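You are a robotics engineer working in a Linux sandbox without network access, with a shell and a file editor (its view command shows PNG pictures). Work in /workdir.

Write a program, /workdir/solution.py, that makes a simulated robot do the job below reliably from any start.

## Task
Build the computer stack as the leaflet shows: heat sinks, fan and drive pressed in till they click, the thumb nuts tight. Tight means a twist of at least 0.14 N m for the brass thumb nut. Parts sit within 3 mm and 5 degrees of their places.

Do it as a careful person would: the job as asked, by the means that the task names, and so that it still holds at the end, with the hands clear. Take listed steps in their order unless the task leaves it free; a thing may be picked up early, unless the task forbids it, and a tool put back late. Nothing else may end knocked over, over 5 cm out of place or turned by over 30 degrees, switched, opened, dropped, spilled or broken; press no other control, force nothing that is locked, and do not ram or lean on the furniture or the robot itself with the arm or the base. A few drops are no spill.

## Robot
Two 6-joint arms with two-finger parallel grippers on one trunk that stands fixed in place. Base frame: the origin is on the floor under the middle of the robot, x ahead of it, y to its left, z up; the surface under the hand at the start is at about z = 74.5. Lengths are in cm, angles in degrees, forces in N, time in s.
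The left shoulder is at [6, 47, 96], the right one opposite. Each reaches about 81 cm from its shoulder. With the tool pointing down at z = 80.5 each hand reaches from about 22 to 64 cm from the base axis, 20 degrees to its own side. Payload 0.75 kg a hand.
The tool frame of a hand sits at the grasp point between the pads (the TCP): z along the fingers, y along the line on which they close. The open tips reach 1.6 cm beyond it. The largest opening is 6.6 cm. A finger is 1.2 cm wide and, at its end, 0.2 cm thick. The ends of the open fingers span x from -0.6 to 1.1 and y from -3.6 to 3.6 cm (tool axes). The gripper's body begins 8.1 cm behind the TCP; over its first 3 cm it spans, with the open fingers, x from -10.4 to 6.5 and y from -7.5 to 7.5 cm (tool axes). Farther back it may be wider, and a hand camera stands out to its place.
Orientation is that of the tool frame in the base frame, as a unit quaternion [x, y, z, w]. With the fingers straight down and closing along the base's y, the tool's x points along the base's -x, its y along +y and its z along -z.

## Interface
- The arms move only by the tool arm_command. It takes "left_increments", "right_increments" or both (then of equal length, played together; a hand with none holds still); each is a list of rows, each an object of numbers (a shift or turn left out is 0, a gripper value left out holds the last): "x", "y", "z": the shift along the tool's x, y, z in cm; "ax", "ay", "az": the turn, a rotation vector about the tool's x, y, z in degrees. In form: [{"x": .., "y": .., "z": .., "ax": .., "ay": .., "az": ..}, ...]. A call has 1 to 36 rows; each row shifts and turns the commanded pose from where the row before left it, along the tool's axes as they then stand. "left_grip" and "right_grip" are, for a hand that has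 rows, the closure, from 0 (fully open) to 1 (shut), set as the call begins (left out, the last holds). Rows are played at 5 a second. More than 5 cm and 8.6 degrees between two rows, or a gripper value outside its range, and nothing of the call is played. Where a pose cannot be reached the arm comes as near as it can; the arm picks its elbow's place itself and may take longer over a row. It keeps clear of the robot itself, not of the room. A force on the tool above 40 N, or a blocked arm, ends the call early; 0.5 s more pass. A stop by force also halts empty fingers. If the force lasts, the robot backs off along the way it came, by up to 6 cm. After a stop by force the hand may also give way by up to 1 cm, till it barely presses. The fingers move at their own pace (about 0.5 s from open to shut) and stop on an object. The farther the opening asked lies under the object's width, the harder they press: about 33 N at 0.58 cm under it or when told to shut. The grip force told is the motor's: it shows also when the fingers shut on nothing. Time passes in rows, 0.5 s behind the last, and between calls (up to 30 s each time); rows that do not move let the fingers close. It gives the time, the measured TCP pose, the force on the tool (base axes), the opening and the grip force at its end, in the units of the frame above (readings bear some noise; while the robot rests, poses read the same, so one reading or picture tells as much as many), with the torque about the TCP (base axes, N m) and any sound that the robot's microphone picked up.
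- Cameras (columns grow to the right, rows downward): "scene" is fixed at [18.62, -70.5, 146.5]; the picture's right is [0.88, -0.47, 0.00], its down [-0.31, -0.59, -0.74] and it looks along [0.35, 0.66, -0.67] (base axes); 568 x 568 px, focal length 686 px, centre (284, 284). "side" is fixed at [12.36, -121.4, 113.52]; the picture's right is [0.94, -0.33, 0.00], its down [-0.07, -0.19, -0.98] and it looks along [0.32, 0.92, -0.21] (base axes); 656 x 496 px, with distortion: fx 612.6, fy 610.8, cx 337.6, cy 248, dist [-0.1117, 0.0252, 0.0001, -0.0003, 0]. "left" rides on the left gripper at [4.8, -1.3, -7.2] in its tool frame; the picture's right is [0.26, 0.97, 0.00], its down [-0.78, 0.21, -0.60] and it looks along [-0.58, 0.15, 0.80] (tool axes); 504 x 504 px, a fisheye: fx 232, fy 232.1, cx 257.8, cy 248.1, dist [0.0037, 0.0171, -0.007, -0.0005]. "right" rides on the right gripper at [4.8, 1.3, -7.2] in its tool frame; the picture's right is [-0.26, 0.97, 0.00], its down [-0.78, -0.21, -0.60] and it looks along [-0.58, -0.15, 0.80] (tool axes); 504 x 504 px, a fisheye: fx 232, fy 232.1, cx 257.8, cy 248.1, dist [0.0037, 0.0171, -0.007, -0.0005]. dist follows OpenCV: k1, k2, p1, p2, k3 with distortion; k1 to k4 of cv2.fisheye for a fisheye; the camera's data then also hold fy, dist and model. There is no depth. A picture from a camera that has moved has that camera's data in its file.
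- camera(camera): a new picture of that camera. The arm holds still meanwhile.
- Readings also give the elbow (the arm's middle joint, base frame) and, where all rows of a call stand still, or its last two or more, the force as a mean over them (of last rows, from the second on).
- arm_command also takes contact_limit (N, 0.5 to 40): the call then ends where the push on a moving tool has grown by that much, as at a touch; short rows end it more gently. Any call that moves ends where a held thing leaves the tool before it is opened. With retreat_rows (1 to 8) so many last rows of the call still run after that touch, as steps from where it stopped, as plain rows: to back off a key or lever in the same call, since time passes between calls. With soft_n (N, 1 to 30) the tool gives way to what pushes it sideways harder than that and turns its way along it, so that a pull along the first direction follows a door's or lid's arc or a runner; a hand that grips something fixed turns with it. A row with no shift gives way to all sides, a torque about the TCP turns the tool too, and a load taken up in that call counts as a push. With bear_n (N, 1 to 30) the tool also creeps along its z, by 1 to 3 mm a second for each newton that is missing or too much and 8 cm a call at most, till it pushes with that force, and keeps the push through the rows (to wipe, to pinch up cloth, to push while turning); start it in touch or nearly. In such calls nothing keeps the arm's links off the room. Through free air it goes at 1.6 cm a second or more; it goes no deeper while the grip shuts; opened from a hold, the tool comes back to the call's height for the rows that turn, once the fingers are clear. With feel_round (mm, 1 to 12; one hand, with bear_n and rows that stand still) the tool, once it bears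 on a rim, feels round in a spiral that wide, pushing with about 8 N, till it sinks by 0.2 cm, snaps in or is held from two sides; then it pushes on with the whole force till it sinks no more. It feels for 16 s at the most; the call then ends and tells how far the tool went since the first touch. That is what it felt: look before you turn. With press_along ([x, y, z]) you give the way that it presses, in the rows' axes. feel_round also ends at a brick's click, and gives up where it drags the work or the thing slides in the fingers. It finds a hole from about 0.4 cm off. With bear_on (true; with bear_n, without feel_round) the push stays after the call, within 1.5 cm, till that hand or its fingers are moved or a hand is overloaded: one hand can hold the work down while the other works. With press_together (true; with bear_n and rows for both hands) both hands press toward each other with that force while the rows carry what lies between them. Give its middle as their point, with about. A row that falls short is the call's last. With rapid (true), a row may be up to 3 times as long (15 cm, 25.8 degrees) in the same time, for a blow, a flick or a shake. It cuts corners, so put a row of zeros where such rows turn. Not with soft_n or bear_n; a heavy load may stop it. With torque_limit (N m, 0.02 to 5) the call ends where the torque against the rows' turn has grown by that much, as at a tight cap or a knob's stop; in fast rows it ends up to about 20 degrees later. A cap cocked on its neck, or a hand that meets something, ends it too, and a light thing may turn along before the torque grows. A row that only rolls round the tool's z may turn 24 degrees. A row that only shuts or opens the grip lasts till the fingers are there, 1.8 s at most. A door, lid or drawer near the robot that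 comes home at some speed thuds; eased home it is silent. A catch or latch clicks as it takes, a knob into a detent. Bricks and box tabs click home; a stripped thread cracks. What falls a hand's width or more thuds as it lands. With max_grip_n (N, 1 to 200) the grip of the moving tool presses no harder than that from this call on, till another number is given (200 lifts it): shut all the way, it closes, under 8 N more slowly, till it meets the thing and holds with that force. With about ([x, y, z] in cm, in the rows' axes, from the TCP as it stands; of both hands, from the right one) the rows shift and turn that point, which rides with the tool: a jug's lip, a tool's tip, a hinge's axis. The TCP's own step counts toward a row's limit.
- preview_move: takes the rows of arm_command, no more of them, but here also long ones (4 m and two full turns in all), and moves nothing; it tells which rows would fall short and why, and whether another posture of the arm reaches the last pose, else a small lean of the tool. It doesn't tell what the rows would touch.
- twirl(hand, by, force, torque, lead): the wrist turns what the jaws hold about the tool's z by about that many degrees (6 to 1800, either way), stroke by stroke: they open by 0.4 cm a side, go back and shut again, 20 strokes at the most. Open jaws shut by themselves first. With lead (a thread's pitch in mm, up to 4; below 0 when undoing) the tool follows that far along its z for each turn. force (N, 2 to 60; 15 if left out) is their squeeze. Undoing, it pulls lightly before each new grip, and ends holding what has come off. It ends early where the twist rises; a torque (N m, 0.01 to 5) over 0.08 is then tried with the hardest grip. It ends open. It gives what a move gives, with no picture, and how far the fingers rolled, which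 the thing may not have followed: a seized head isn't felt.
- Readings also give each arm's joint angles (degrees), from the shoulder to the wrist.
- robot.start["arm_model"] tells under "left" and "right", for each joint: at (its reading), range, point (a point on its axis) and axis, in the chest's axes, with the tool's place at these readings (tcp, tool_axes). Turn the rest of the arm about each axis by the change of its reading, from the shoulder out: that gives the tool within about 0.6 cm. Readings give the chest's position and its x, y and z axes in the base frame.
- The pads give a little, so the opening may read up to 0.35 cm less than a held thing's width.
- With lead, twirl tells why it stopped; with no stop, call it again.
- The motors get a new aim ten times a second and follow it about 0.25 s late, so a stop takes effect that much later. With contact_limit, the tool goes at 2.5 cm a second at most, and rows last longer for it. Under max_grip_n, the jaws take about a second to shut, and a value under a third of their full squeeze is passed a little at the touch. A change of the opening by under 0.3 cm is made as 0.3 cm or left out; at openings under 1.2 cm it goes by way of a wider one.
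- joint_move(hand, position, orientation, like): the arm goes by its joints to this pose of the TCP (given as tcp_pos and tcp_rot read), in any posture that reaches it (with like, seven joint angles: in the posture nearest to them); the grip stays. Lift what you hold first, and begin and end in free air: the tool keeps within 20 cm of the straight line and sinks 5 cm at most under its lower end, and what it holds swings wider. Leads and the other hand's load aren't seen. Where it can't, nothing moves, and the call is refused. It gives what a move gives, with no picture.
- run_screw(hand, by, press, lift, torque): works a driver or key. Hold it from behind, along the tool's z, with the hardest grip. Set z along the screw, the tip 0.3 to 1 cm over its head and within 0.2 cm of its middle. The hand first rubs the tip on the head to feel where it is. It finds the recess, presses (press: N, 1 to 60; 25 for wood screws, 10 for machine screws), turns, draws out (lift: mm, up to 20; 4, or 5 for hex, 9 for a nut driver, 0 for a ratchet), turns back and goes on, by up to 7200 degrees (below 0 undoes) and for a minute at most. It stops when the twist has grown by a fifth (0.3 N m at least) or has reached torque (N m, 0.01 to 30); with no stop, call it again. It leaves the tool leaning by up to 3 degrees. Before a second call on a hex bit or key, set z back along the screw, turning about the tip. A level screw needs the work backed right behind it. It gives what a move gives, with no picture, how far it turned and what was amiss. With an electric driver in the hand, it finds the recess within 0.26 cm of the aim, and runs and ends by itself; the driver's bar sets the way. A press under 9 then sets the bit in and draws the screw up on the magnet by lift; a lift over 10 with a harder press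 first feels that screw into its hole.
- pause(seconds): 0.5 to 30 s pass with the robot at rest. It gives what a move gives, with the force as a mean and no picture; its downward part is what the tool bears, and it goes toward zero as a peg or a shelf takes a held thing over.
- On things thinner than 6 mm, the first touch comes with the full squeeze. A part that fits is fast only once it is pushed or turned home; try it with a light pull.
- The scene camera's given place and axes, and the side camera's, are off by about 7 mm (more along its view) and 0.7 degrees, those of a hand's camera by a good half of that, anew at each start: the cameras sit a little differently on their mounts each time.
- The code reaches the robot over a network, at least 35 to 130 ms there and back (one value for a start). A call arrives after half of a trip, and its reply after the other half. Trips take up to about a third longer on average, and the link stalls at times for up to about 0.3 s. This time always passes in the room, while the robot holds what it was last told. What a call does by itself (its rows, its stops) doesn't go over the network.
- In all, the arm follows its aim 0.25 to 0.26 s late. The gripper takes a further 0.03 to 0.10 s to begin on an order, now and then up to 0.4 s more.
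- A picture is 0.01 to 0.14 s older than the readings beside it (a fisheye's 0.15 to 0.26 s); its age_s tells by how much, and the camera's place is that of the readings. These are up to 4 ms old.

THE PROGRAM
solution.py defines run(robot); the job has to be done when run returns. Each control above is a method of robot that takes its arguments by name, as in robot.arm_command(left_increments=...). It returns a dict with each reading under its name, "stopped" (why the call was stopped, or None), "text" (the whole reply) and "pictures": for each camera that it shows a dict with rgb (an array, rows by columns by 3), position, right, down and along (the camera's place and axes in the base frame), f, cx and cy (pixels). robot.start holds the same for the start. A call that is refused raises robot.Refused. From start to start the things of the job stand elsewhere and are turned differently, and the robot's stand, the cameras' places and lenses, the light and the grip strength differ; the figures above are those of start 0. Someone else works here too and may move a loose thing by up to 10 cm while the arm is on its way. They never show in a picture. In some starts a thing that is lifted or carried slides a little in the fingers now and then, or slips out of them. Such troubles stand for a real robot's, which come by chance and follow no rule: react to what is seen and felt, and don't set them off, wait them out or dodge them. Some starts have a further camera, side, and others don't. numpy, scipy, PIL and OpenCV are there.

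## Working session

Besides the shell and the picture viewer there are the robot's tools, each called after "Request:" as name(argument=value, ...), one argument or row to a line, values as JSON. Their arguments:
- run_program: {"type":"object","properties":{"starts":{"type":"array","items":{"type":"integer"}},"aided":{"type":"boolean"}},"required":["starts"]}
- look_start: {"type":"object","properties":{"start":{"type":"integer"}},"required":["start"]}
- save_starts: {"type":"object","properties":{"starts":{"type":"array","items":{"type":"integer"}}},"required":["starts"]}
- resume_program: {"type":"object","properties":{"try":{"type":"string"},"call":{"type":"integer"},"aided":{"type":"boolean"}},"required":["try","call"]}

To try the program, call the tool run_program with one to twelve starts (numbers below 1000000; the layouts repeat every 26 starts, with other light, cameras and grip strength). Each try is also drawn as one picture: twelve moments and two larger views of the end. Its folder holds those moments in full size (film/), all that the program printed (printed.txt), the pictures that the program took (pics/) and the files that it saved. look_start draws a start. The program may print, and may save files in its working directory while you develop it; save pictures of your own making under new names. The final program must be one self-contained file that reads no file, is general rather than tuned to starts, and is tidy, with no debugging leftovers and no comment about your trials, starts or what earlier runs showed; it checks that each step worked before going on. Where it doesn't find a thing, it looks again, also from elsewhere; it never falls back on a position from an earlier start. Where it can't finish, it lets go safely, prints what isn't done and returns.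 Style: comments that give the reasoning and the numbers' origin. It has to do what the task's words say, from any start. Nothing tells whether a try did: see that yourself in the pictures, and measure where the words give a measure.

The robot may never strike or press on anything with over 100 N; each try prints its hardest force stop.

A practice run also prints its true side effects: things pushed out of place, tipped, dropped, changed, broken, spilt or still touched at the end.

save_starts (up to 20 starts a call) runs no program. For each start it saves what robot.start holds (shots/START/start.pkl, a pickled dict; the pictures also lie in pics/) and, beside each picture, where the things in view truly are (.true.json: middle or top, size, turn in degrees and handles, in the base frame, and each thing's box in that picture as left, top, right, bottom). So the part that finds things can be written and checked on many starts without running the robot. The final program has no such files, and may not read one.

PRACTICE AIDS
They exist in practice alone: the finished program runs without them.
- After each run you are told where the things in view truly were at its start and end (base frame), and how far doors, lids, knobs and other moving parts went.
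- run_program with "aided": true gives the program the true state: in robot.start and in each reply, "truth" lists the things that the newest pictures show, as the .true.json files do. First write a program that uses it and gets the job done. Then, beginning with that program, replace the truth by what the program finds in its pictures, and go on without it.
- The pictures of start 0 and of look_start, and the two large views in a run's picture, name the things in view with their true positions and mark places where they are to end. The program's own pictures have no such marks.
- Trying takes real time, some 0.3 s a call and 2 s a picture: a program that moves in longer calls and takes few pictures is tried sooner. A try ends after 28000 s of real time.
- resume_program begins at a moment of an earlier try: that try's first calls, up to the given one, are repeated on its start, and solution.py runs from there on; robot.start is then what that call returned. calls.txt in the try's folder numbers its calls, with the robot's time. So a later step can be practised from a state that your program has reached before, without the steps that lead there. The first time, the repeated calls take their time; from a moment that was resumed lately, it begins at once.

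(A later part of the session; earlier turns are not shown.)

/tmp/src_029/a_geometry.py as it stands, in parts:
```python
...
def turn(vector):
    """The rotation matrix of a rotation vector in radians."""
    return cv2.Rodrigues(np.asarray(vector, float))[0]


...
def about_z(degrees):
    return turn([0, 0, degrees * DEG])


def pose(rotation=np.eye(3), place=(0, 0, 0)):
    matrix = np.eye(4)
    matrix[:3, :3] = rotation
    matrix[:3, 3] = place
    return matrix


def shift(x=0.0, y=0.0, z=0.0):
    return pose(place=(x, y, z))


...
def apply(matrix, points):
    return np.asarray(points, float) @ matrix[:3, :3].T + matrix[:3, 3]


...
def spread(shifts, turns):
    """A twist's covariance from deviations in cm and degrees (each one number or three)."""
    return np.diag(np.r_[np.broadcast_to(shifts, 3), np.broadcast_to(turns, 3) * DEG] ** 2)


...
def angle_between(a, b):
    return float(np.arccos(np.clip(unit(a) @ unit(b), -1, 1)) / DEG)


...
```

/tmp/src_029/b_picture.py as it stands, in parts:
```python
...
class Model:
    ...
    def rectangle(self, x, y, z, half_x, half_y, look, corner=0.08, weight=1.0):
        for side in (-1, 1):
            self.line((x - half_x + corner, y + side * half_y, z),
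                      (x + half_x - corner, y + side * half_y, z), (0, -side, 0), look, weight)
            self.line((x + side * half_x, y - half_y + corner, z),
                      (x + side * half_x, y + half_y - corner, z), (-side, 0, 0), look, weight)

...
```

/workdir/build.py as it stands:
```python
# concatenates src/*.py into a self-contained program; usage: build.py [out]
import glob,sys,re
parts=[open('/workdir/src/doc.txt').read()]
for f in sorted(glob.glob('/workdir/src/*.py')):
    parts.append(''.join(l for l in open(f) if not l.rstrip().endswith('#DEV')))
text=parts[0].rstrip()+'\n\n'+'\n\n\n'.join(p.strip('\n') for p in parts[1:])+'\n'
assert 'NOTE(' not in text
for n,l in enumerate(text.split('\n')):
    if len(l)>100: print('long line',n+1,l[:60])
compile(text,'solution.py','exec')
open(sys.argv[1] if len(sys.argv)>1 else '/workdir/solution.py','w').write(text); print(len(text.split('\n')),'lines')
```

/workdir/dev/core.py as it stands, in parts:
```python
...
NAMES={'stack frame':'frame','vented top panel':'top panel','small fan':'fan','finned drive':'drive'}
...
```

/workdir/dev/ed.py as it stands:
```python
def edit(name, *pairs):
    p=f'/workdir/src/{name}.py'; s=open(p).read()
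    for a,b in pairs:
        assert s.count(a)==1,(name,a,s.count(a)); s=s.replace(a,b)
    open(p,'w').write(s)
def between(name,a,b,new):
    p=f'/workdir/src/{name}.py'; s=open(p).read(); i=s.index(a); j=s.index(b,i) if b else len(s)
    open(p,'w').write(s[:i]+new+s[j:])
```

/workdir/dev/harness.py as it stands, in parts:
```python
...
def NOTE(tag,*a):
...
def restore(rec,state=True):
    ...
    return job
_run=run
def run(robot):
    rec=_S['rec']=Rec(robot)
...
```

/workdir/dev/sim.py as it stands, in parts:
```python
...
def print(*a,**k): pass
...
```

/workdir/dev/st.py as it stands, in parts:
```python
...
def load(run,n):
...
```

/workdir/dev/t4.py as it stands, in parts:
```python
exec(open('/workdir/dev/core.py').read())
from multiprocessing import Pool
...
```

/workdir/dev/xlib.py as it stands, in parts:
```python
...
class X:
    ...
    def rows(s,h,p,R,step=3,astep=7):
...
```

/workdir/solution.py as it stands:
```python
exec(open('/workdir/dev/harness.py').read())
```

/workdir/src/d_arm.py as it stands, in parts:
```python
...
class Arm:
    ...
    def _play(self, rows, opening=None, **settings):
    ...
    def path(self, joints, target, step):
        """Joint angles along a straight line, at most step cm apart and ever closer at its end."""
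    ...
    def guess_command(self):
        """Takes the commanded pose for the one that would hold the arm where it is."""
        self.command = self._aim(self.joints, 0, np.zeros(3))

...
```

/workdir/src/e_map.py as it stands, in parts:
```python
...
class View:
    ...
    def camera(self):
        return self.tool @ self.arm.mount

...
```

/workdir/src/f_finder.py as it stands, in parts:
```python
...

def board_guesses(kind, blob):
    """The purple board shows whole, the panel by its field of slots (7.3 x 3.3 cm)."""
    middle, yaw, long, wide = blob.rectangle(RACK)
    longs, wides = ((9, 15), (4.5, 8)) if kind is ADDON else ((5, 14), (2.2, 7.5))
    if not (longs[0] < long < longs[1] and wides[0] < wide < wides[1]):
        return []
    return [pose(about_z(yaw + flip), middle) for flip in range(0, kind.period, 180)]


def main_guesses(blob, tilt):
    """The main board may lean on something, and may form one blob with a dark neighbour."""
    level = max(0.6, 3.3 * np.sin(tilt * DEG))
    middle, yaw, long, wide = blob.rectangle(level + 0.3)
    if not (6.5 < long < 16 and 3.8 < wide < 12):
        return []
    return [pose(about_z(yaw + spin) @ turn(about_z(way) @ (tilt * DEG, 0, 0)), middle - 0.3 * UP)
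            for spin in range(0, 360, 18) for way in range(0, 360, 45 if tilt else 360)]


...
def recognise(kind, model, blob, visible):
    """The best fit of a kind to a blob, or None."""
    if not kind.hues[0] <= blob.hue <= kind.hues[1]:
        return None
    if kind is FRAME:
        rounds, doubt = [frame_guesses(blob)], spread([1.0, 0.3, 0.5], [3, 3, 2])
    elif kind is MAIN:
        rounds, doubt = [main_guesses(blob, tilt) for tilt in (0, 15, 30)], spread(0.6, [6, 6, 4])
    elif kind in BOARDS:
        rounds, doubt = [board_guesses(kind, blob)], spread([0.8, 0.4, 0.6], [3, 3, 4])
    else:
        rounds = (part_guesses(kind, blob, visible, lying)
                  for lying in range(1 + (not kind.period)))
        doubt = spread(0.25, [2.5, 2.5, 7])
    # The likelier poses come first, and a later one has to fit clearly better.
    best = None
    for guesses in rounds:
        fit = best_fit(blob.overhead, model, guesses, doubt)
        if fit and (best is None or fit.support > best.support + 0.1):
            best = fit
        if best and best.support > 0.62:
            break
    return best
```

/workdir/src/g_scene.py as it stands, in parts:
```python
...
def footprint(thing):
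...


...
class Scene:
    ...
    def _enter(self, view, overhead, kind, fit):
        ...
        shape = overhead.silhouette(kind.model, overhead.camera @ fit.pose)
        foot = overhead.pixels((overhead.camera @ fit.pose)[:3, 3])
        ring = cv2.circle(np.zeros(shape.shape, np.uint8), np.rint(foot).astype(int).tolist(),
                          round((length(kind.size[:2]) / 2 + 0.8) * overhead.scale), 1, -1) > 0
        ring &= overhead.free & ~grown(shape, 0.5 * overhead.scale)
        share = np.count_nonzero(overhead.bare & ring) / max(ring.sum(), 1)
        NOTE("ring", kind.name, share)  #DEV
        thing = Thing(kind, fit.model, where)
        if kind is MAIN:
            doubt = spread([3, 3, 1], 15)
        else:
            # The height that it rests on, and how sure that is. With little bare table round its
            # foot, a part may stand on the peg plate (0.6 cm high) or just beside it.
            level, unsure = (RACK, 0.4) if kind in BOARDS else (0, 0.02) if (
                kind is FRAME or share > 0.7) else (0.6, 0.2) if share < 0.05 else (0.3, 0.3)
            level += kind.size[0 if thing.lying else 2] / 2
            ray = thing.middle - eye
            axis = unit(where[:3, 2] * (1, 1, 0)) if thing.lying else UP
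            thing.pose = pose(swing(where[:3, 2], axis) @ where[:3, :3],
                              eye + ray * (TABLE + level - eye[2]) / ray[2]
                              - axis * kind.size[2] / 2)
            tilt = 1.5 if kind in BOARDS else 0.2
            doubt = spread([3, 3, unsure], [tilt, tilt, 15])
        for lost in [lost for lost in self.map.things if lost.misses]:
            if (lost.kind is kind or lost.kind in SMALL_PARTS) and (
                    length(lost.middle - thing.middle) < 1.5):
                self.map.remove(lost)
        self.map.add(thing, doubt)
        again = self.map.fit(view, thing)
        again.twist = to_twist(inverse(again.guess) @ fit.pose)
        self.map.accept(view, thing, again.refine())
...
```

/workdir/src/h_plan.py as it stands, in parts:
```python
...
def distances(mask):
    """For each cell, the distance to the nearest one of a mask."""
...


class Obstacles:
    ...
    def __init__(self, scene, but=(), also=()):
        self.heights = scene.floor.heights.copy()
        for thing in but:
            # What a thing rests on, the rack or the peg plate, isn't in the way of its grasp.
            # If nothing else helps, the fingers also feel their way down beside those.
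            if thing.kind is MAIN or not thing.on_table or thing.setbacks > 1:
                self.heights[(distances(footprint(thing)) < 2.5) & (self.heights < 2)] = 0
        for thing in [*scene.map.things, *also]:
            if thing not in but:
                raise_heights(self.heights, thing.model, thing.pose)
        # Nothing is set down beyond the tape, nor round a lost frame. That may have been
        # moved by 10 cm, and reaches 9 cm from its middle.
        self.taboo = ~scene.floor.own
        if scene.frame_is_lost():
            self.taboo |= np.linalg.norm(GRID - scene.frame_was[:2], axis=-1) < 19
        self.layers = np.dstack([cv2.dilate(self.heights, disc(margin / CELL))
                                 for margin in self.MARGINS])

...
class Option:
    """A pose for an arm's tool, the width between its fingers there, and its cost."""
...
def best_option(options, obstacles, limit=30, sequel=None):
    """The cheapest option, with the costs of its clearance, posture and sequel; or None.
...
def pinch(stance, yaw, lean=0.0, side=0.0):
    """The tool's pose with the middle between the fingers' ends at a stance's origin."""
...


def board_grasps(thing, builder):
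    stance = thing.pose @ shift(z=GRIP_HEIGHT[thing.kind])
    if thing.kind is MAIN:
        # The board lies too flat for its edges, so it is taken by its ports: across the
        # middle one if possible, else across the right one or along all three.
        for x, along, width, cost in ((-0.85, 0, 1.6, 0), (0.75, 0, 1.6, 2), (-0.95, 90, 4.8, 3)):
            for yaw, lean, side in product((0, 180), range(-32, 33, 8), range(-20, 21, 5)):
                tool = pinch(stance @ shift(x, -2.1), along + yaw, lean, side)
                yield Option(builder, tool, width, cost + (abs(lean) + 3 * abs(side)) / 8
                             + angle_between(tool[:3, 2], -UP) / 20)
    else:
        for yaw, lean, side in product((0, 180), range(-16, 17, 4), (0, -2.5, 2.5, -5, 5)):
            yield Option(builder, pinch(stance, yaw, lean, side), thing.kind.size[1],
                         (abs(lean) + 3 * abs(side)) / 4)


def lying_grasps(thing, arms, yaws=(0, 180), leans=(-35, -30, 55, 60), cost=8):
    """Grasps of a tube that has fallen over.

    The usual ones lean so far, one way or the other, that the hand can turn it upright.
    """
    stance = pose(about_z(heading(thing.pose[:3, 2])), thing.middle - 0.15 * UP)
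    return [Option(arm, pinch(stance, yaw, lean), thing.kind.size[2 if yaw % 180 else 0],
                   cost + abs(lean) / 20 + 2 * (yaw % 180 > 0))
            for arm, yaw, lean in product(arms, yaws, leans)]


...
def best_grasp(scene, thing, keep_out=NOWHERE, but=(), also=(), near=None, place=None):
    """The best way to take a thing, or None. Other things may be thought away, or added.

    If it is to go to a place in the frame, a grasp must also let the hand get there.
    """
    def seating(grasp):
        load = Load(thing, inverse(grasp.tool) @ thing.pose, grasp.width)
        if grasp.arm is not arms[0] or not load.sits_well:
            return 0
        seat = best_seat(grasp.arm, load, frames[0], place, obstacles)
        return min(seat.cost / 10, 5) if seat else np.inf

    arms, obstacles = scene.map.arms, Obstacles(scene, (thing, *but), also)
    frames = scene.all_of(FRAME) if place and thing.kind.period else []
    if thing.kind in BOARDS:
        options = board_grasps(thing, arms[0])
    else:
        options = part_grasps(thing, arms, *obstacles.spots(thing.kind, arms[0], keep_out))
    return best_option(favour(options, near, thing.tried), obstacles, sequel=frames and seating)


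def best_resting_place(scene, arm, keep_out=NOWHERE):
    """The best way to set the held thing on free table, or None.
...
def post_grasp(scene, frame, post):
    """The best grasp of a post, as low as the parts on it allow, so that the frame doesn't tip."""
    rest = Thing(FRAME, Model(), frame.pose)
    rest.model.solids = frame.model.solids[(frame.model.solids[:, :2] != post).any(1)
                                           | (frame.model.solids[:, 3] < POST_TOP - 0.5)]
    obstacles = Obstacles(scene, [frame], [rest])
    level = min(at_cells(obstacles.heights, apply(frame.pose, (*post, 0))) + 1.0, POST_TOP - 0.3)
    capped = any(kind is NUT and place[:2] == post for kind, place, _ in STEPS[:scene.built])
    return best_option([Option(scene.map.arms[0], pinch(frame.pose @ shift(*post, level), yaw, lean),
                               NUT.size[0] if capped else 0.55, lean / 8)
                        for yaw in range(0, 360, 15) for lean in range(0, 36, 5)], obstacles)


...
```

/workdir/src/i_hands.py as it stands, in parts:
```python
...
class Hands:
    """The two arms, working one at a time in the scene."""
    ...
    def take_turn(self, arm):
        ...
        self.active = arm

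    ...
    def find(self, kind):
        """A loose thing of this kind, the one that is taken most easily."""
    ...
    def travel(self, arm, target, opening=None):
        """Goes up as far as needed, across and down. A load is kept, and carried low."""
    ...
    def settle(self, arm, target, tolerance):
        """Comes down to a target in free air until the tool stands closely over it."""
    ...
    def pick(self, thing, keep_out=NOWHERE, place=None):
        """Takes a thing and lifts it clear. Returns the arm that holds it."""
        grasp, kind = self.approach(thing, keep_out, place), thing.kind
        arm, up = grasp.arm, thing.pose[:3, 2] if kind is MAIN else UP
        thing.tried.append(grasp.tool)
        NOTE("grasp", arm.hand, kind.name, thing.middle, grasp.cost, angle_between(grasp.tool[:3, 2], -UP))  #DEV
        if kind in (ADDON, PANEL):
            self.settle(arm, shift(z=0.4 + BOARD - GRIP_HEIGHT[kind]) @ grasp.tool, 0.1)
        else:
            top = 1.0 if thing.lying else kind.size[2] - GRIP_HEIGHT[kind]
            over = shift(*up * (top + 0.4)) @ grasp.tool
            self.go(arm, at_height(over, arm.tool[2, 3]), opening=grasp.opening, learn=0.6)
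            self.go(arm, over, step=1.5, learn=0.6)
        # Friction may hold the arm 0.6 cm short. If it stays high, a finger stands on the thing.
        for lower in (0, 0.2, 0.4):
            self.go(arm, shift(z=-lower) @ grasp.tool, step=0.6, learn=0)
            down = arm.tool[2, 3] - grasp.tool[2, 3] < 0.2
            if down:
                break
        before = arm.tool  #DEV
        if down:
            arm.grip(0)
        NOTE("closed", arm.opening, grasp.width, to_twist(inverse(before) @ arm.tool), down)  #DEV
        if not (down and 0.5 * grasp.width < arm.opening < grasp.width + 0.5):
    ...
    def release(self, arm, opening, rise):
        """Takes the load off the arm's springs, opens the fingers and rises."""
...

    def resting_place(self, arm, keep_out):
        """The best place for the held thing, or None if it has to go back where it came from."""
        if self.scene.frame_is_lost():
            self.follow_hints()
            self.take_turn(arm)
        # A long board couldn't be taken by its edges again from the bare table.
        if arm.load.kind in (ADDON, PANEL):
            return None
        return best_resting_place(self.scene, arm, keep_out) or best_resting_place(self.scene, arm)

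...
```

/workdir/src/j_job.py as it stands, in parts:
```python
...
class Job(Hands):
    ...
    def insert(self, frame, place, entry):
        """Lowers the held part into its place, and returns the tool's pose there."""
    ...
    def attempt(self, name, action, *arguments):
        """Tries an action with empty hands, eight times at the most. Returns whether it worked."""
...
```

```bash
cd /workdir && cat dev/events.py | head -30; for f in $(grep -l "left the tool" runs/0[123]*/notes.txt); do echo "== $f"; grep -E "grasp |left the tool|trouble .*slipped| seat " $f | grep -B2 -A1 "left the tool" | cut -c1-110; done 2>/dev/null | head -120
```

```text
# jumps of things that no hand is near (moved by someone, or dropped)
import pickle,glob,sys,numpy as np
for f in sys.argv[1:]:
    L=pickle.load(open(f+'/log.pkl','rb')); hist=[]; tcp={}; near=[]
    last=None; out=[]; hands=[]
    for n,(name,a,r) in enumerate(L):
        if 'left_tcp_pos' in r: hands.append((n,np.array([r['left_tcp_pos'],r['right_tcp_pos']]),r['time']))
        T=r.get('truth')
        if not T: continue
        if last is None: last={}
        for k in set(x['name'] for x in T):
            now=[x for x in T if x['name']==k]; old=last.get(k,[])
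            for x in now:
                c=np.array(x['centre'])
                d=[np.linalg.norm(c-o['centre']) for o in old]
                if old and min(d)>1.5 and not any(np.linalg.norm(h[1]-c,axis=1).min()<(9 if 'board' in k or 'frame' in k or 'panel' in k else 4.5) for h in hands[-2:]):
                    gone=[o for o in old if min(np.linalg.norm(np.array(o['centre'])-y['centre']) for y in now)>1.5 and np.linalg.norm(c-o['centre'])<14]
                    if gone: out.append(f"{n} t{hands[-1][2]:.0f} {k} {gone[0]['centre']} {gone[0]['yaw']:.0f}/{gone[0]['tilt']} -> {x['centre']} {x['yaw']:.0f}/{x['tilt']} hand {min(np.linalg.norm(hands[-1][1]-c,axis=1)):.0f}")
            last[k]=now+[o for o in old if len(now)<len(old) and min(np.linalg.norm(np.array(o['centre'])-y['centre']) for y in now)>1.5][:len(old)-len(now)]
    print(f,*out[:4],sep='\n   ')
== runs/013_start21/notes.txt
616 t996 seat short spacer 1.66
634 t1019 grasp left top panel [56.24 33.47 75.76] 0.00 0.30
642 t1029 call arm_command stopped in row 4 (left hand): the held thing left the tool; the commanded pose is n
646 t1033 trouble the top panel slipped out of the fingers
--
658 t1050 seat top panel 0.03
699 t1129 grasp left thumb nut [34.53  8.89 75.15] 0.00 0.03
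705 t1138 call arm_command stopped in row 1 (left hand): the held thing left the tool; the commanded pose is n
708 t1140 trouble the thumb nut slipped out of the fingers
== runs/014_start21/notes.txt
705 t1135 grasp left thumb nut [30.17 10.17 74.96] 0.00 0.00
712 t1144 call arm_command stopped in row 3 (left hand): the held thing left the tool; the commanded pose is n
== runs/018_start21/notes.txt
740 t1191 grasp left thumb nut [37.92 21.99 75.1 ] 0.00 0.00
746 t1199 seat thumb nut 0.15
810 t1309 call arm_command stopped in row 3 (left hand): the held thing left the tool; the commanded pose is n
== runs/020_start48/notes.txt
780 t1280 grasp left thumb nut [42.05  2.57 75.09] 0.00 0.01
786 t1287 seat thumb nut 0.60
848 t1414 call arm_command stopped in row 7 (left hand): the held thing left the tool; the commanded pose is n
868 t1440 grasp left thumb nut [34.31 -0.62 75.12] 0.00 0.03
== runs/021_start30/notes.txt
367 t638 grasp left fan [37.06 21.32 75.1 ] 5.52 0.12
373 t646 seat fan 0.19
374 t649 call arm_command stopped in row 9 (left hand): the held thing left the tool; the commanded pose is no
376 t651 trouble the fan slipped out of the fingers
== runs/021_start45/notes.txt
549 t913 grasp left thumb nut [51.86 18.21 75.09] 0.00 0.04
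555 t921 seat thumb nut 0.38
627 t1069 call arm_command stopped in row 13 (left hand): the held thing left the tool; the commanded pose is 
632 t1076 call arm_command stopped in row 6 (left hand): the held thing left the tool; the commanded pose is n
951 t1718 call arm_command stopped in row 8 (left hand): the held thing left the tool; the commanded pose is n
975 t1763 call arm_command stopped in row 6 (left hand): the held thing left the tool; the commanded pose is n
1333 t2377 grasp left thumb nut [34.29  3.53 75.08] 0.02 0.01
== runs/023_start45/notes.txt
650 t1087 call arm_command stopped in row 29 (left hand): the held thing left the tool; the commanded pose is 
== runs/026_start45/notes.txt
823 t1353 grasp left thumb nut [29.44 -3.7  75.1 ] 0.00 0.00
829 t1360 seat thumb nut 0.24
928 t1518 call arm_command stopped in row 1 (left hand): the held thing left the tool; the commanded pose is n
932 t1523 trouble the thumb nut slipped out of the fingers
== runs/027_start52/notes.txt
992 t1634 grasp left thumb nut [32.63 -2.19 75.1 ] 0.00 0.00
999 t1643 seat thumb nut 0.44
1053 t1752 call arm_command stopped in row 10 (left hand): the held thing left the tool; the commanded pose is
1058 t1757 trouble the thumb nut slipped out of the fingers
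== runs/027_start58/notes.txt
608 t1017 grasp left top panel [54.89 31.16 76.03] 0.02 0.54
614 t1024 seat top panel 0.17
615 t1028 call arm_command stopped in row 8 (left hand): the held thing left the tool; the commanded pose is n
617 t1030 trouble the top panel slipped out of the fingers
== runs/029_start68/notes.txt
894 t1526 grasp left thumb nut [45.05 21.86 75.07] 0.00 0.07
900 t1535 seat thumb nut 0.16
956 t1644 call arm_command stopped in row 13 (left hand): the held thing left the tool; the commanded pose is 
961 t1650 trouble the thumb nut slipped out of the fingers
== runs/033_start74/notes.txt
49 t133 grasp left main board [39.21 43.95 76.2 ] 0.75 10.78
54 t140 call arm_command stopped in row 5 (left hand): the held thing left the tool; the commanded pose is now
56 t142 trouble the main board slipped out of the fingers
== runs/034_start74/notes.txt
53 t154 grasp left main board [39.07 43.89 76.15] 0.75 10.81
60 t163 call arm_command stopped in row 5 (left hand): the held thing left the tool; the commanded pose is now
62 t165 trouble the main board slipped out of the fingers
== runs/034_start81/notes.txt
289 t524 grasp left add-on board [42.98 52.15 76.17] 0.04 0.07
295 t532 seat add-on board 0.36
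296 t536 call arm_command stopped in row 12 (left hand): the held thing left the tool; the commanded pose is n
298 t538 trouble the add-on board slipped out of the fingers
== runs/034_start82/notes.txt
584 t1059 grasp left thumb nut [31.78  0.45 75.09] 0.00 0.03
590 t1066 seat thumb nut 0.52
681 t1220 call arm_command stopped in row 1 (left hand): the held thing left the tool; the commanded pose is n
686 t1225 trouble the thumb nut slipped out of the fingers
== runs/034_start84/notes.txt
818 t1378 seat thumb nut 0.20
908 t1540 grasp right thumb nut [ 58.21 -14.32  75.07] 6.82 7.99
915 t1550 call arm_command stopped in row 6 (right hand): the held thing left the tool; the commanded pose is 
917 t1553 trouble the thumb nut slipped out of the fingers
== runs/034_start87/notes.txt
674 t1135 grasp left thumb nut [31.89  5.99 75.11] 0.00 0.03
681 t1143 seat thumb nut 0.59
737 t1260 call arm_command stopped in row 11 (left hand): the held thing left the tool; the commanded pose is 
742 t1266 trouble the thumb nut slipped out of the fingers
```

```bash
cd /workdir && awk '$1>=668 && $1<=712' runs/034_start82/notes.txt | grep -v -E " move | track " | cut -c1-170; echo; awk '$1>=722 && $1<=775' runs/034_start87/notes.txt | grep -v -E " move | track " | cut -c1-170; echo;  grep -n "slipped" runs/033_start79/notes.txt
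```

```text
671 t1210 gap wrench [0.22 0.12 0.09 0.23] [48.19  9.9  83.86] 1.76
674 t1213 check nut sup 0.69 exp 40 sur 1 [-0.12 -0.03 -0.05][-0. -0. -0.]
678 t1217 centred [48.14  9.7  81.28] [0.19 0.02 2.6 ]
681 t1220 call arm_command stopped in row 1 (left hand): the held thing left the tool; the commanded pose is now the measured one stopped in row 1 (left hand): the held t
686 t1225 trouble the thumb nut slipped out of the fingers
687 t1225 check thumb nut sup 0.63 exp 40 sur 1 [ 0.   -0.01 -0.13][-0.2 -0.2 -0. ]
692 t1232 check nut sup 0.67 exp 40 sur 2 [ 0.04 -0.04 -0.09][ 0. -0. -0.]
695 t1235 centred [48.2   9.73 81.28] [ 0.4  -0.06  2.09]
700 t1240 gap wrench [0.22 0.19 0.07 0.24] [47.99 10.13 83.52] 1.76
703 t1243 check nut sup 0.63 exp 40 sur 3 [-0.36  0.18 -0.11][-0.  -0.1 -0. ]
706 t1246 centred [47.85  9.9  81.28] [ 0.39 -0.02  2.08]
711 t1251 gap wrench [0.2  0.19 0.12 0.23] [47.6  10.18 83.62] 1.76

722 t1230 check nut sup 0.70 exp 40 sur 6 [ 0.33  0.22 -0.09][-0.  0. -0.]
722 t1230 centred [46.97 23.62 81.33] [ 0.09 -0.09  2.16]
724 t1236 gap roll [46.92 23.7  83.44] -159.60 0.08 1.77
727 t1241 check nut sup 0.63 exp 40 sur 2 [ 0.07  0.04 -0.08][-0. -0. -0.]
727 t1241 centred [47.04 23.66 81.28] [ 0.01 -0.    2.15]
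729 t1247 gap roll [47.08 23.75 83.37] -159.50 0.03 1.77
732 t1253 check nut sup 0.61 exp 40 sur 2 [ 0.1   0.04 -0.09][-0.  0. -0.]
735 t1256 centred [47.13 23.69 81.24] [ 0.13 -0.01  2.06]
737 t1260 call arm_command stopped in row 11 (left hand): the held thing left the tool; the commanded pose is now the measured one stopped in row 11 (left hand): the held
737 t1260 gap roll [47.56 24.45 83.32] -46.40 0.06 0.00
742 t1266 trouble the thumb nut slipped out of the fingers
743 t1266 check thumb nut sup 0.61 exp 40 sur 2 [ 0.04  0.06 -0.19][-0.   0.1 -0. ]
749 t1281 check nut sup 0.59 exp 40 sur 2 [ 0.04 -0.04 -0.1 ][ 0.  0. -0.]
751 t1284 centred [48.27 23.25 81.22] [0.39 0.05 2.1 ]
756 t1289 gap wrench [0.25 0.25 0.06 0.24] [48.18 23.99 83.39] 1.75
759 t1292 check nut sup 0.47 exp 36 sur 1 [-0.01  0.01 -0.05][-0.  0. -0.]
760 t1293 centred [48.26 23.26 81.22] [ 0.39 -0.04  2.18]
765 t1298 gap wrench [0.25 0.22 0.18 0.13] [48.2  23.9  83.43] 1.77
768 t1300 check nut sup 0.51 exp 35 sur 1 [ 0.1  -0.01 -0.06][-0.  0. -0.]
771 t1303 centred [48.36 23.24 81.22] [ 0.44 -0.02  2.28]

1362:838 t1367 trouble the thumb nut slipped out of the fingers
```

```bash
cd /workdir && cp -r src /tmp/src_034 && cat dev/ed.py && cat > /tmp/e.py <<'E'
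import sys; sys.path.insert(0,'/workdir/dev')
from ed import *
edit('h_plan',
('''                self.heights[(distances(footprint(thing)) < 2.5) & (self.heights < 2)] = 0
''','''                near = distances(footprint(thing)) < max(2.5, 2.0 * thing.setbacks)
                self.heights[near & (self.heights < 2)] = 0
'''))
between('h_plan','def board_grasps(thing, builder):','def lying_grasps(','''def tip_height(tool, opening):
    """How high over the table the lowest corner of the fingers' ends is."""
    corners = list(product((-0.12, 0.85), (-opening / 2, opening / 2), [TIP]))
    return apply(tool, corners)[:, 2].min() - TABLE


def port_grasps(thing, builder):
    """The main board lies too flat for its edges, so it is taken by its ports.

    That is across the middle one if possible, else across the right one or along all three.
    """
    for x, along, width, cost in ((-0.85, 0, 1.6, 0), (0.75, 0, 1.6, 2), (-0.95, 90, 4.8, 3)):
        stance = thing.pose @ shift(x, -2.1, GRIP_HEIGHT[MAIN])
        for yaw, lean, side in product((0, 180), range(-32, 33, 8), range(-20, 21, 5)):
            tool = pinch(stance, along + yaw, lean, side)
            yield Option(builder, tool, width, cost + (abs(lean) + 3 * abs(side)) / 8
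                         + angle_between(tool[:3, 2], -UP) / 20)


def long_board_grasps(thing, builder):
    """Grasps across its long edges, as deep as the table allows.

    The add-on board is too thin for that on the bare table, but has a header in its middle.
    """
    kind, depth = thing.kind, GRIP_HEIGHT[thing.kind]
    for yaw, lean, side in product((0, 180), range(-16, 17, 4), (0, -2.5, 2.5, -5, 5)):
        cost = (abs(lean) + 3 * abs(side)) / 4
        for x in (0, -1.5, 1.5, -3, 3):
            tool = pinch(thing.pose @ shift(x, 0, depth), yaw, lean, side)
            rise = max(0.08 - tip_height(tool, FULL_OPENING), 0)
            if depth + rise < (0.18 if kind is PANEL else -0.1):
                yield Option(builder, shift(z=rise) @ tool, kind.size[1],
                             cost + 3 * abs(x) + 20 * rise)
        if kind is ADDON:
            yield Option(builder, pinch(thing.pose @ shift(0.6, 0, 0.45), yaw, lean, side), 3.6,
                         cost + 10)


''')
edit('h_plan',
('''        options = board_grasps(thing, arms[0])
''','''        options = (port_grasps if thing.kind is MAIN else long_board_grasps)(thing, arms[0])
'''))
edit('i_hands',
('''        arm, up = grasp.arm, thing.pose[:3, 2] if kind is MAIN else UP
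''','''        arm, up = grasp.arm, thing.pose[:3, 2] if kind in BOARDS else UP
'''),
('''            self.settle(arm, shift(z=0.4 + BOARD - GRIP_HEIGHT[kind]) @ grasp.tool, 0.1)
''','''            self.settle(arm, shift(*up * 1.05) @ grasp.tool, 0.1)
'''),
('''        for lower in (0, 0.2, 0.4):
''','''        # Fingers that are to skim the table are lowered until they touch it.
        for lower in (0, 0.2, 0.4)[int(tip_height(grasp.tool, grasp.opening) < 0.12):]:
'''),
('''        # A long board couldn't be taken by its edges again from the bare table.
''','''        # A long board is taken much better from the rack than from the bare table.
'''))
edit('f_finder',
('''def board_guesses(kind, blob):
    """The purple board shows whole, the panel by its field of slots (7.3 x 3.3 cm)."""
    middle, yaw, long, wide = blob.rectangle(RACK)
''','''def leanings(tilt):
    """The rotations by an angle about eight level axes."""
    return [turn(about_z(way) @ (tilt * DEG, 0, 0)) for way in range(0, 360, 45 if tilt else 360)]


def board_guesses(kind, blob, tilt):
    """The purple board shows whole, the panel by its field of slots (7.3 x 3.3 cm)."""
    middle, yaw, long, wide = blob.rectangle(max(RACK, 5.5 * np.sin(tilt * DEG)))
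'''),
('''    return [pose(about_z(yaw + flip), middle) for flip in range(0, kind.period, 180)]
''','''    return [pose(about_z(yaw + flip) @ leaning, middle)
            for flip in range(0, kind.period, 180) for leaning in leanings(tilt)]
'''),
('''    return [pose(about_z(yaw + spin) @ turn(about_z(way) @ (tilt * DEG, 0, 0)), middle - 0.3 * UP)
            for spin in range(0, 360, 18) for way in range(0, 360, 45 if tilt else 360)]
''','''    return [pose(about_z(yaw + spin) @ leaning, middle - 0.3 * UP)
            for spin in range(0, 360, 18) for leaning in leanings(tilt)]
'''),
('''        rounds, doubt = [board_guesses(kind, blob)], spread([0.8, 0.4, 0.6], [3, 3, 4])
''','''        rounds = [board_guesses(kind, blob, tilt) for tilt in (0, 11, 22, 35)]
        doubt = spread([0.8, 0.4, 0.8], [4, 4, 4])
'''))
edit('g_scene',
('''        if kind is MAIN:
            doubt = spread([3, 3, 1], 15)
''','''        if kind is MAIN or (kind in BOARDS and angle_between(where[:3, 2], UP) > 7):
            # It may lean on anything.
            doubt = spread([3, 3, 1], 15)
'''),
('''(RACK, 0.4) if kind in BOARDS''','''(RACK, 0.8) if kind in BOARDS'''),
('''            tilt = 1.5 if kind in BOARDS else 0.2
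''','''            tilt = 3.0 if kind in BOARDS else 0.2
'''))
E
python /tmp/e.py && python build.py /tmp/s.py; cat dev/t4.py; cat dev/rec.py; cat runs/034_start81/calls.txt | sed -n '296,303p' | cut -c1-150
```

```text
def edit(name, *pairs):
    p=f'/workdir/src/{name}.py'; s=open(p).read()
    for a,b in pairs:
        assert s.count(a)==1,(name,a,s.count(a)); s=s.replace(a,b)
    open(p,'w').write(s)
def between(name,a,b,new):
    p=f'/workdir/src/{name}.py'; s=open(p).read(); i=s.index(a); j=s.index(b,i) if b else len(s)
    open(p,'w').write(s[:i]+new+s[j:])
long line 2011     return best_option([Option(scene.map.arms[0], pinch(fram
2675 lines
exec(open('/workdir/dev/core.py').read())
from multiprocessing import Pool
def one(run):
    r=Replay(run); V=r.survey()
    t0=time.time(); sc=Scene(r.arms.values()); TRACE.clear(); sc.take_in(V)
    os.makedirs('/tmp/maps',exist_ok=True)
    pickle.dump(dict(arms=[{k:getattr(a,k) for k in('offsets','mount','tint')} for a in sc.map.arms],things=[(t.kind.name,t.pose,t.on_table,t.misses,t.setbacks) for t in sc.map.things],cov=sc.map.covariance,floor=sc.floor.__dict__),open(f'/tmp/maps/{run}.pkl','wb'))
    new=[(float(round(a[2].support+a[3],2)),a[1][:7]) for a in TRACE if a[0]=='new' and a[1] not in('frame','main board','add-on board','top panel') and a[2].support>.55 and a[3]>.6]
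    print(run,'%.0fs'%(time.time()-t0),compare(sc.map.things,r.truth),' '.join('%s%.2f/%.2f'%(t.kind.name[:7],t.pose[2,3]-TABLE,sc.map.height_doubt(t)) for t in sc.all_of(*SMALL_PARTS) if sc.map.height_doubt(t)>.03),flush=True); return label(floor_im(sc),run)
with Pool(2) as p: grid(p.map(one,[os.path.basename(a) for a in sys.argv[1:] if os.path.exists(a+'/log.pkl')],1),5)
# recording proxy for development runs
import pickle,cv2,numpy as np
def packed(r):
    r=dict(r); r['pictures']={k:dict(p,rgb=p['rgb'] if p['rgb'].ndim<3 else cv2.imencode('.jpg',np.ascontiguousarray(p['rgb'][...,::-1]),[1,96,cv2.IMWRITE_JPEG_SAMPLING_FACTOR,cv2.IMWRITE_JPEG_SAMPLING_FACTOR_444])[1]) for k,p in r.get('pictures',{}).items()}
    return r
class Rec:
    def __init__(s,robot):
        s._r=robot; s.start=robot.start; s.Refused=robot.Refused; s.log=[('start',{},robot.start)]; s.f=open('log.pks','wb'); s.n=0
    def __getattr__(s,name):
        f=getattr(s._r,name)
        def g(**kw):
            r=f(**kw); s.log.append((name,kw,r)); s.save(); return r
        return g
    def save(s):
        for k in range(s.n,len(s.log)):
            e=s.log[k]; pickle.dump((e[0],e[1],packed(e[2])),s.f); s.log[k]=None
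        s.n=len(s.log); s.f.flush()
296 535.8 s arm_command
297 537.3 s arm_command
298 538.1 s joint_move
299 540.4 s arm_command
300 540.5 s camera
301 548.2 s arm_command
302 549.2 s arm_command
```

```bash
cd /workdir && python - <<'E'
import sys; sys.path.insert(0,'/workdir/dev')
from ed import *
edit('h_plan',
('''    return best_option([Option(scene.map.arms[0], pinch(frame.pose @ shift(*post, level), yaw, lean),
                               NUT.size[0] if capped else 0.55, lean / 8)
                        for yaw in range(0, 360, 15) for lean in range(0, 36, 5)], obstacles)
''','''    stance, width = frame.pose @ shift(*post, level), NUT.size[0] if capped else 0.55
    return best_option([Option(scene.map.arms[0], pinch(stance, yaw, lean), width, lean / 8)
                        for yaw in range(0, 360, 15) for lean in range(0, 36, 5)], obstacles)
'''))
s=open('dev/harness.py').read()
s=s.replace('''_run=run
''','''# practice of the recovery: lets a carried part go at a random point of its way
import random
_rng=random.Random(); _travel,_play=Hands.travel,Arm._play
def _travel2(self,arm,target,opening=None):
    D=globals().get('DROPS'); l=arm.load
    if D and l and not getattr(l,'rolled',0):
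        l.rolled=1; done=_S.setdefault('dropped',{})
        _S['drop']=_rng.random()<D.get(l.kind.name,D.get('any',0)) and done.get(l.kind,0)<(l.kind.count+1)//2
        if _S['drop']: done[l.kind]=done.get(l.kind,0)+1
    return _travel(self,arm,target,opening)
def _play2(self,rows,opening=None,**k):
    if _S.get('drop') and self.load and len(rows)>=4:
        _S['drop']=False; n=_rng.randint(1,min(len(rows)-3,20))
        _play(self,rows[:n]); NOTE('DROP',self.load.kind.name,(self.tool@self.load.pose)[:3,3],angle_between((self.tool@self.load.pose)[:3,2],UP))
        _play(self,rows[n:n+3],min(self.opening+0.35,6.6)); _play(self,[{'x':0.}],6.6); _play(self,[{'x':0.}],0)
        T=self.link.robot.camera(camera='scene').get('truth',[]); NOTE('TRUTH',[(t['centre'],t['tilt']) for t in T if NAMES.get(t['name'],t['name']).endswith(self.load.kind.name)])
        self.guess_command(); return False
    return _play(self,rows,opening,**k)
Hands.travel,Arm._play=_travel2,_play2
_run=run
''')
open('dev/harness.py','w').write(s)
E
cat > solution.py <<'E'
RESUME=('034_start81',300)
exec(open('/workdir/dev/harness.py').read())
def experiment(rec):
    job=restore(rec)
    for t in job.scene.map.things: t.setbacks=0
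    print(job.attempt('addon',job.do_step,7))
    print([t for t in rec.camera(camera='scene')['truth'] if 'add' in t['name']])
    # the panel is laid on the bare table and taken from there, three times
    job.take_turn(job.builder)
    for k in range(3):
        t=job.find(PANEL); arm=job.pick(t); print('held',arm.load.pose[:3,3],arm.load.lean,arm.opening)
        spot=best_resting_place(job.scene,arm); print(spot and spot.tool[:3,3])
        tool=spot.tool; job.travel(arm,shift(z=3.0)@tool); job.go(arm,shift(z=.8)@tool,step=1.)
        job.release(arm,6.6,5); job.hints[PANEL]=tool[:3,3]
E
```

```text
(no output)
```

Request:
resume_program(
  try="034_start81",
  call=300,
  aided=true,
)

```text
start 81: the program ran to its end; ended at 594 s after 37 calls; force stops 0; side effects: st top is still touched; picture: runs/035_start81/film.png
truly, at the start (base frame, cm): stack frame middle [55.6, 15.5, 78.2], turned 91.0 degrees; main board middle [36.5, 28.7, 75.4], turned -29.0 degrees; add-on board middle [42.8, 52.0, 76.2], turned -90.0 degrees; vented top panel middle [52.0, 51.9, 75.8], turned -90.0 degrees; long spacer middle [55.8, 41.7, 76.0], turned 59.0 degrees; short spacer middle [43.8, -0.7, 76.2], turned 59.0 degrees; long spacer middle [56.9, 3.2, 76.0], turned 1.0 degrees; short spacer middle [38.4, 17.8, 75.6], turned -97.0 degrees; long spacer middle [34.3, 19.3, 76.0], turned -7.0 degrees; short spacer middle [36.7, -8.7, 75.6], turned -24.0 degrees; long spacer middle [44.0, 34.0, 76.0], turned 178.0 degrees; short spacer middle [55.8, -0.2, 75.6], turned -102.0 degrees; large heat sink middle [48.7, 35.6, 75.3], turned 9.0 degrees; small heat sink middle [33.2, 5.6, 75.2], turned -91.0 degrees; small fan middle [27.3, 36.4,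 75.1], turned -99.0 degrees; finned drive middle [35.0, -1.4, 75.1], turned -94.0 degrees
truly, at the end (base frame, cm): stack frame middle [52.2, 26.3, 78.2], turned 101.0 degrees; main board middle [52.2, 26.3, 77.1], turned 100.0 degrees; add-on board middle [52.2, 26.3, 79.1], turned 101.0 degrees; vented top panel middle [51.7, 52.0, 78.5], turned -90.0 degrees; long spacer middle [53.3, 32.1, 77.1], turned 160.0 degrees; short spacer middle [43.8, -0.7, 76.2], turned 59.0 degrees; long spacer middle [49.0, 31.4, 77.1], turned -116.0 degrees; short spacer middle [38.4, 17.8, 75.6], turned -97.0 degrees; long spacer middle [55.4, 21.2, 77.1], turned -40.0 degrees; short spacer middle [36.7, -8.7, 75.6], turned -24.0 degrees; long spacer middle [51.1, 20.4, 77.1], turned 9.0 degrees; short spacer middle [55.8, -0.2, 75.6], turned -102.0 degrees; large heat sink middle [51.4, 25.1, 77.3], turned 100.0 degrees; small heat sink middle [51.4, 29.4, 77.2], turned 11.0 degrees; small fan middle [27.3, 36.4, 75.1], turned -99.0 degrees; finned drive middle [35.0, -1.4, 75.1], turned -94.0 degrees
True
[{'name': 'add-on board', 'centre': [52.2, 26.3, 79.1], 'size': [12.8, 5.9, 1.0], 'yaw': 101.0, 'tilt': 0, 'foot_top_z': [78.6, 79.6]}]
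held [0.46 0.01 0.86] 0.5103047984171356 5.79
None
Traceback (most recent call last):
  File "<string>", line 93, in run
  File "solution.py", line 13, in experiment
    tool=spot.tool; job.travel(arm,shift(z=3.0)@tool); job.go(arm,shift(z=.8)@tool,step=1.)
         ^^^^^^^^^
AttributeError: 'NoneType' object has no attribute 'tool'
calls 338 sim 594 real 44 cpu 8 mem 172
```

```bash
cd /workdir && cat > solution.py <<'E'
DROPS={'any':0.3,'top panel':0.8,'add-on board':0.5,'main board':0.3,'long spacer':0.12,'short spacer':0.12,'thumb nut':0.3}
exec(open('/workdir/dev/harness.py').read())
E
```

```text
(no output)
```

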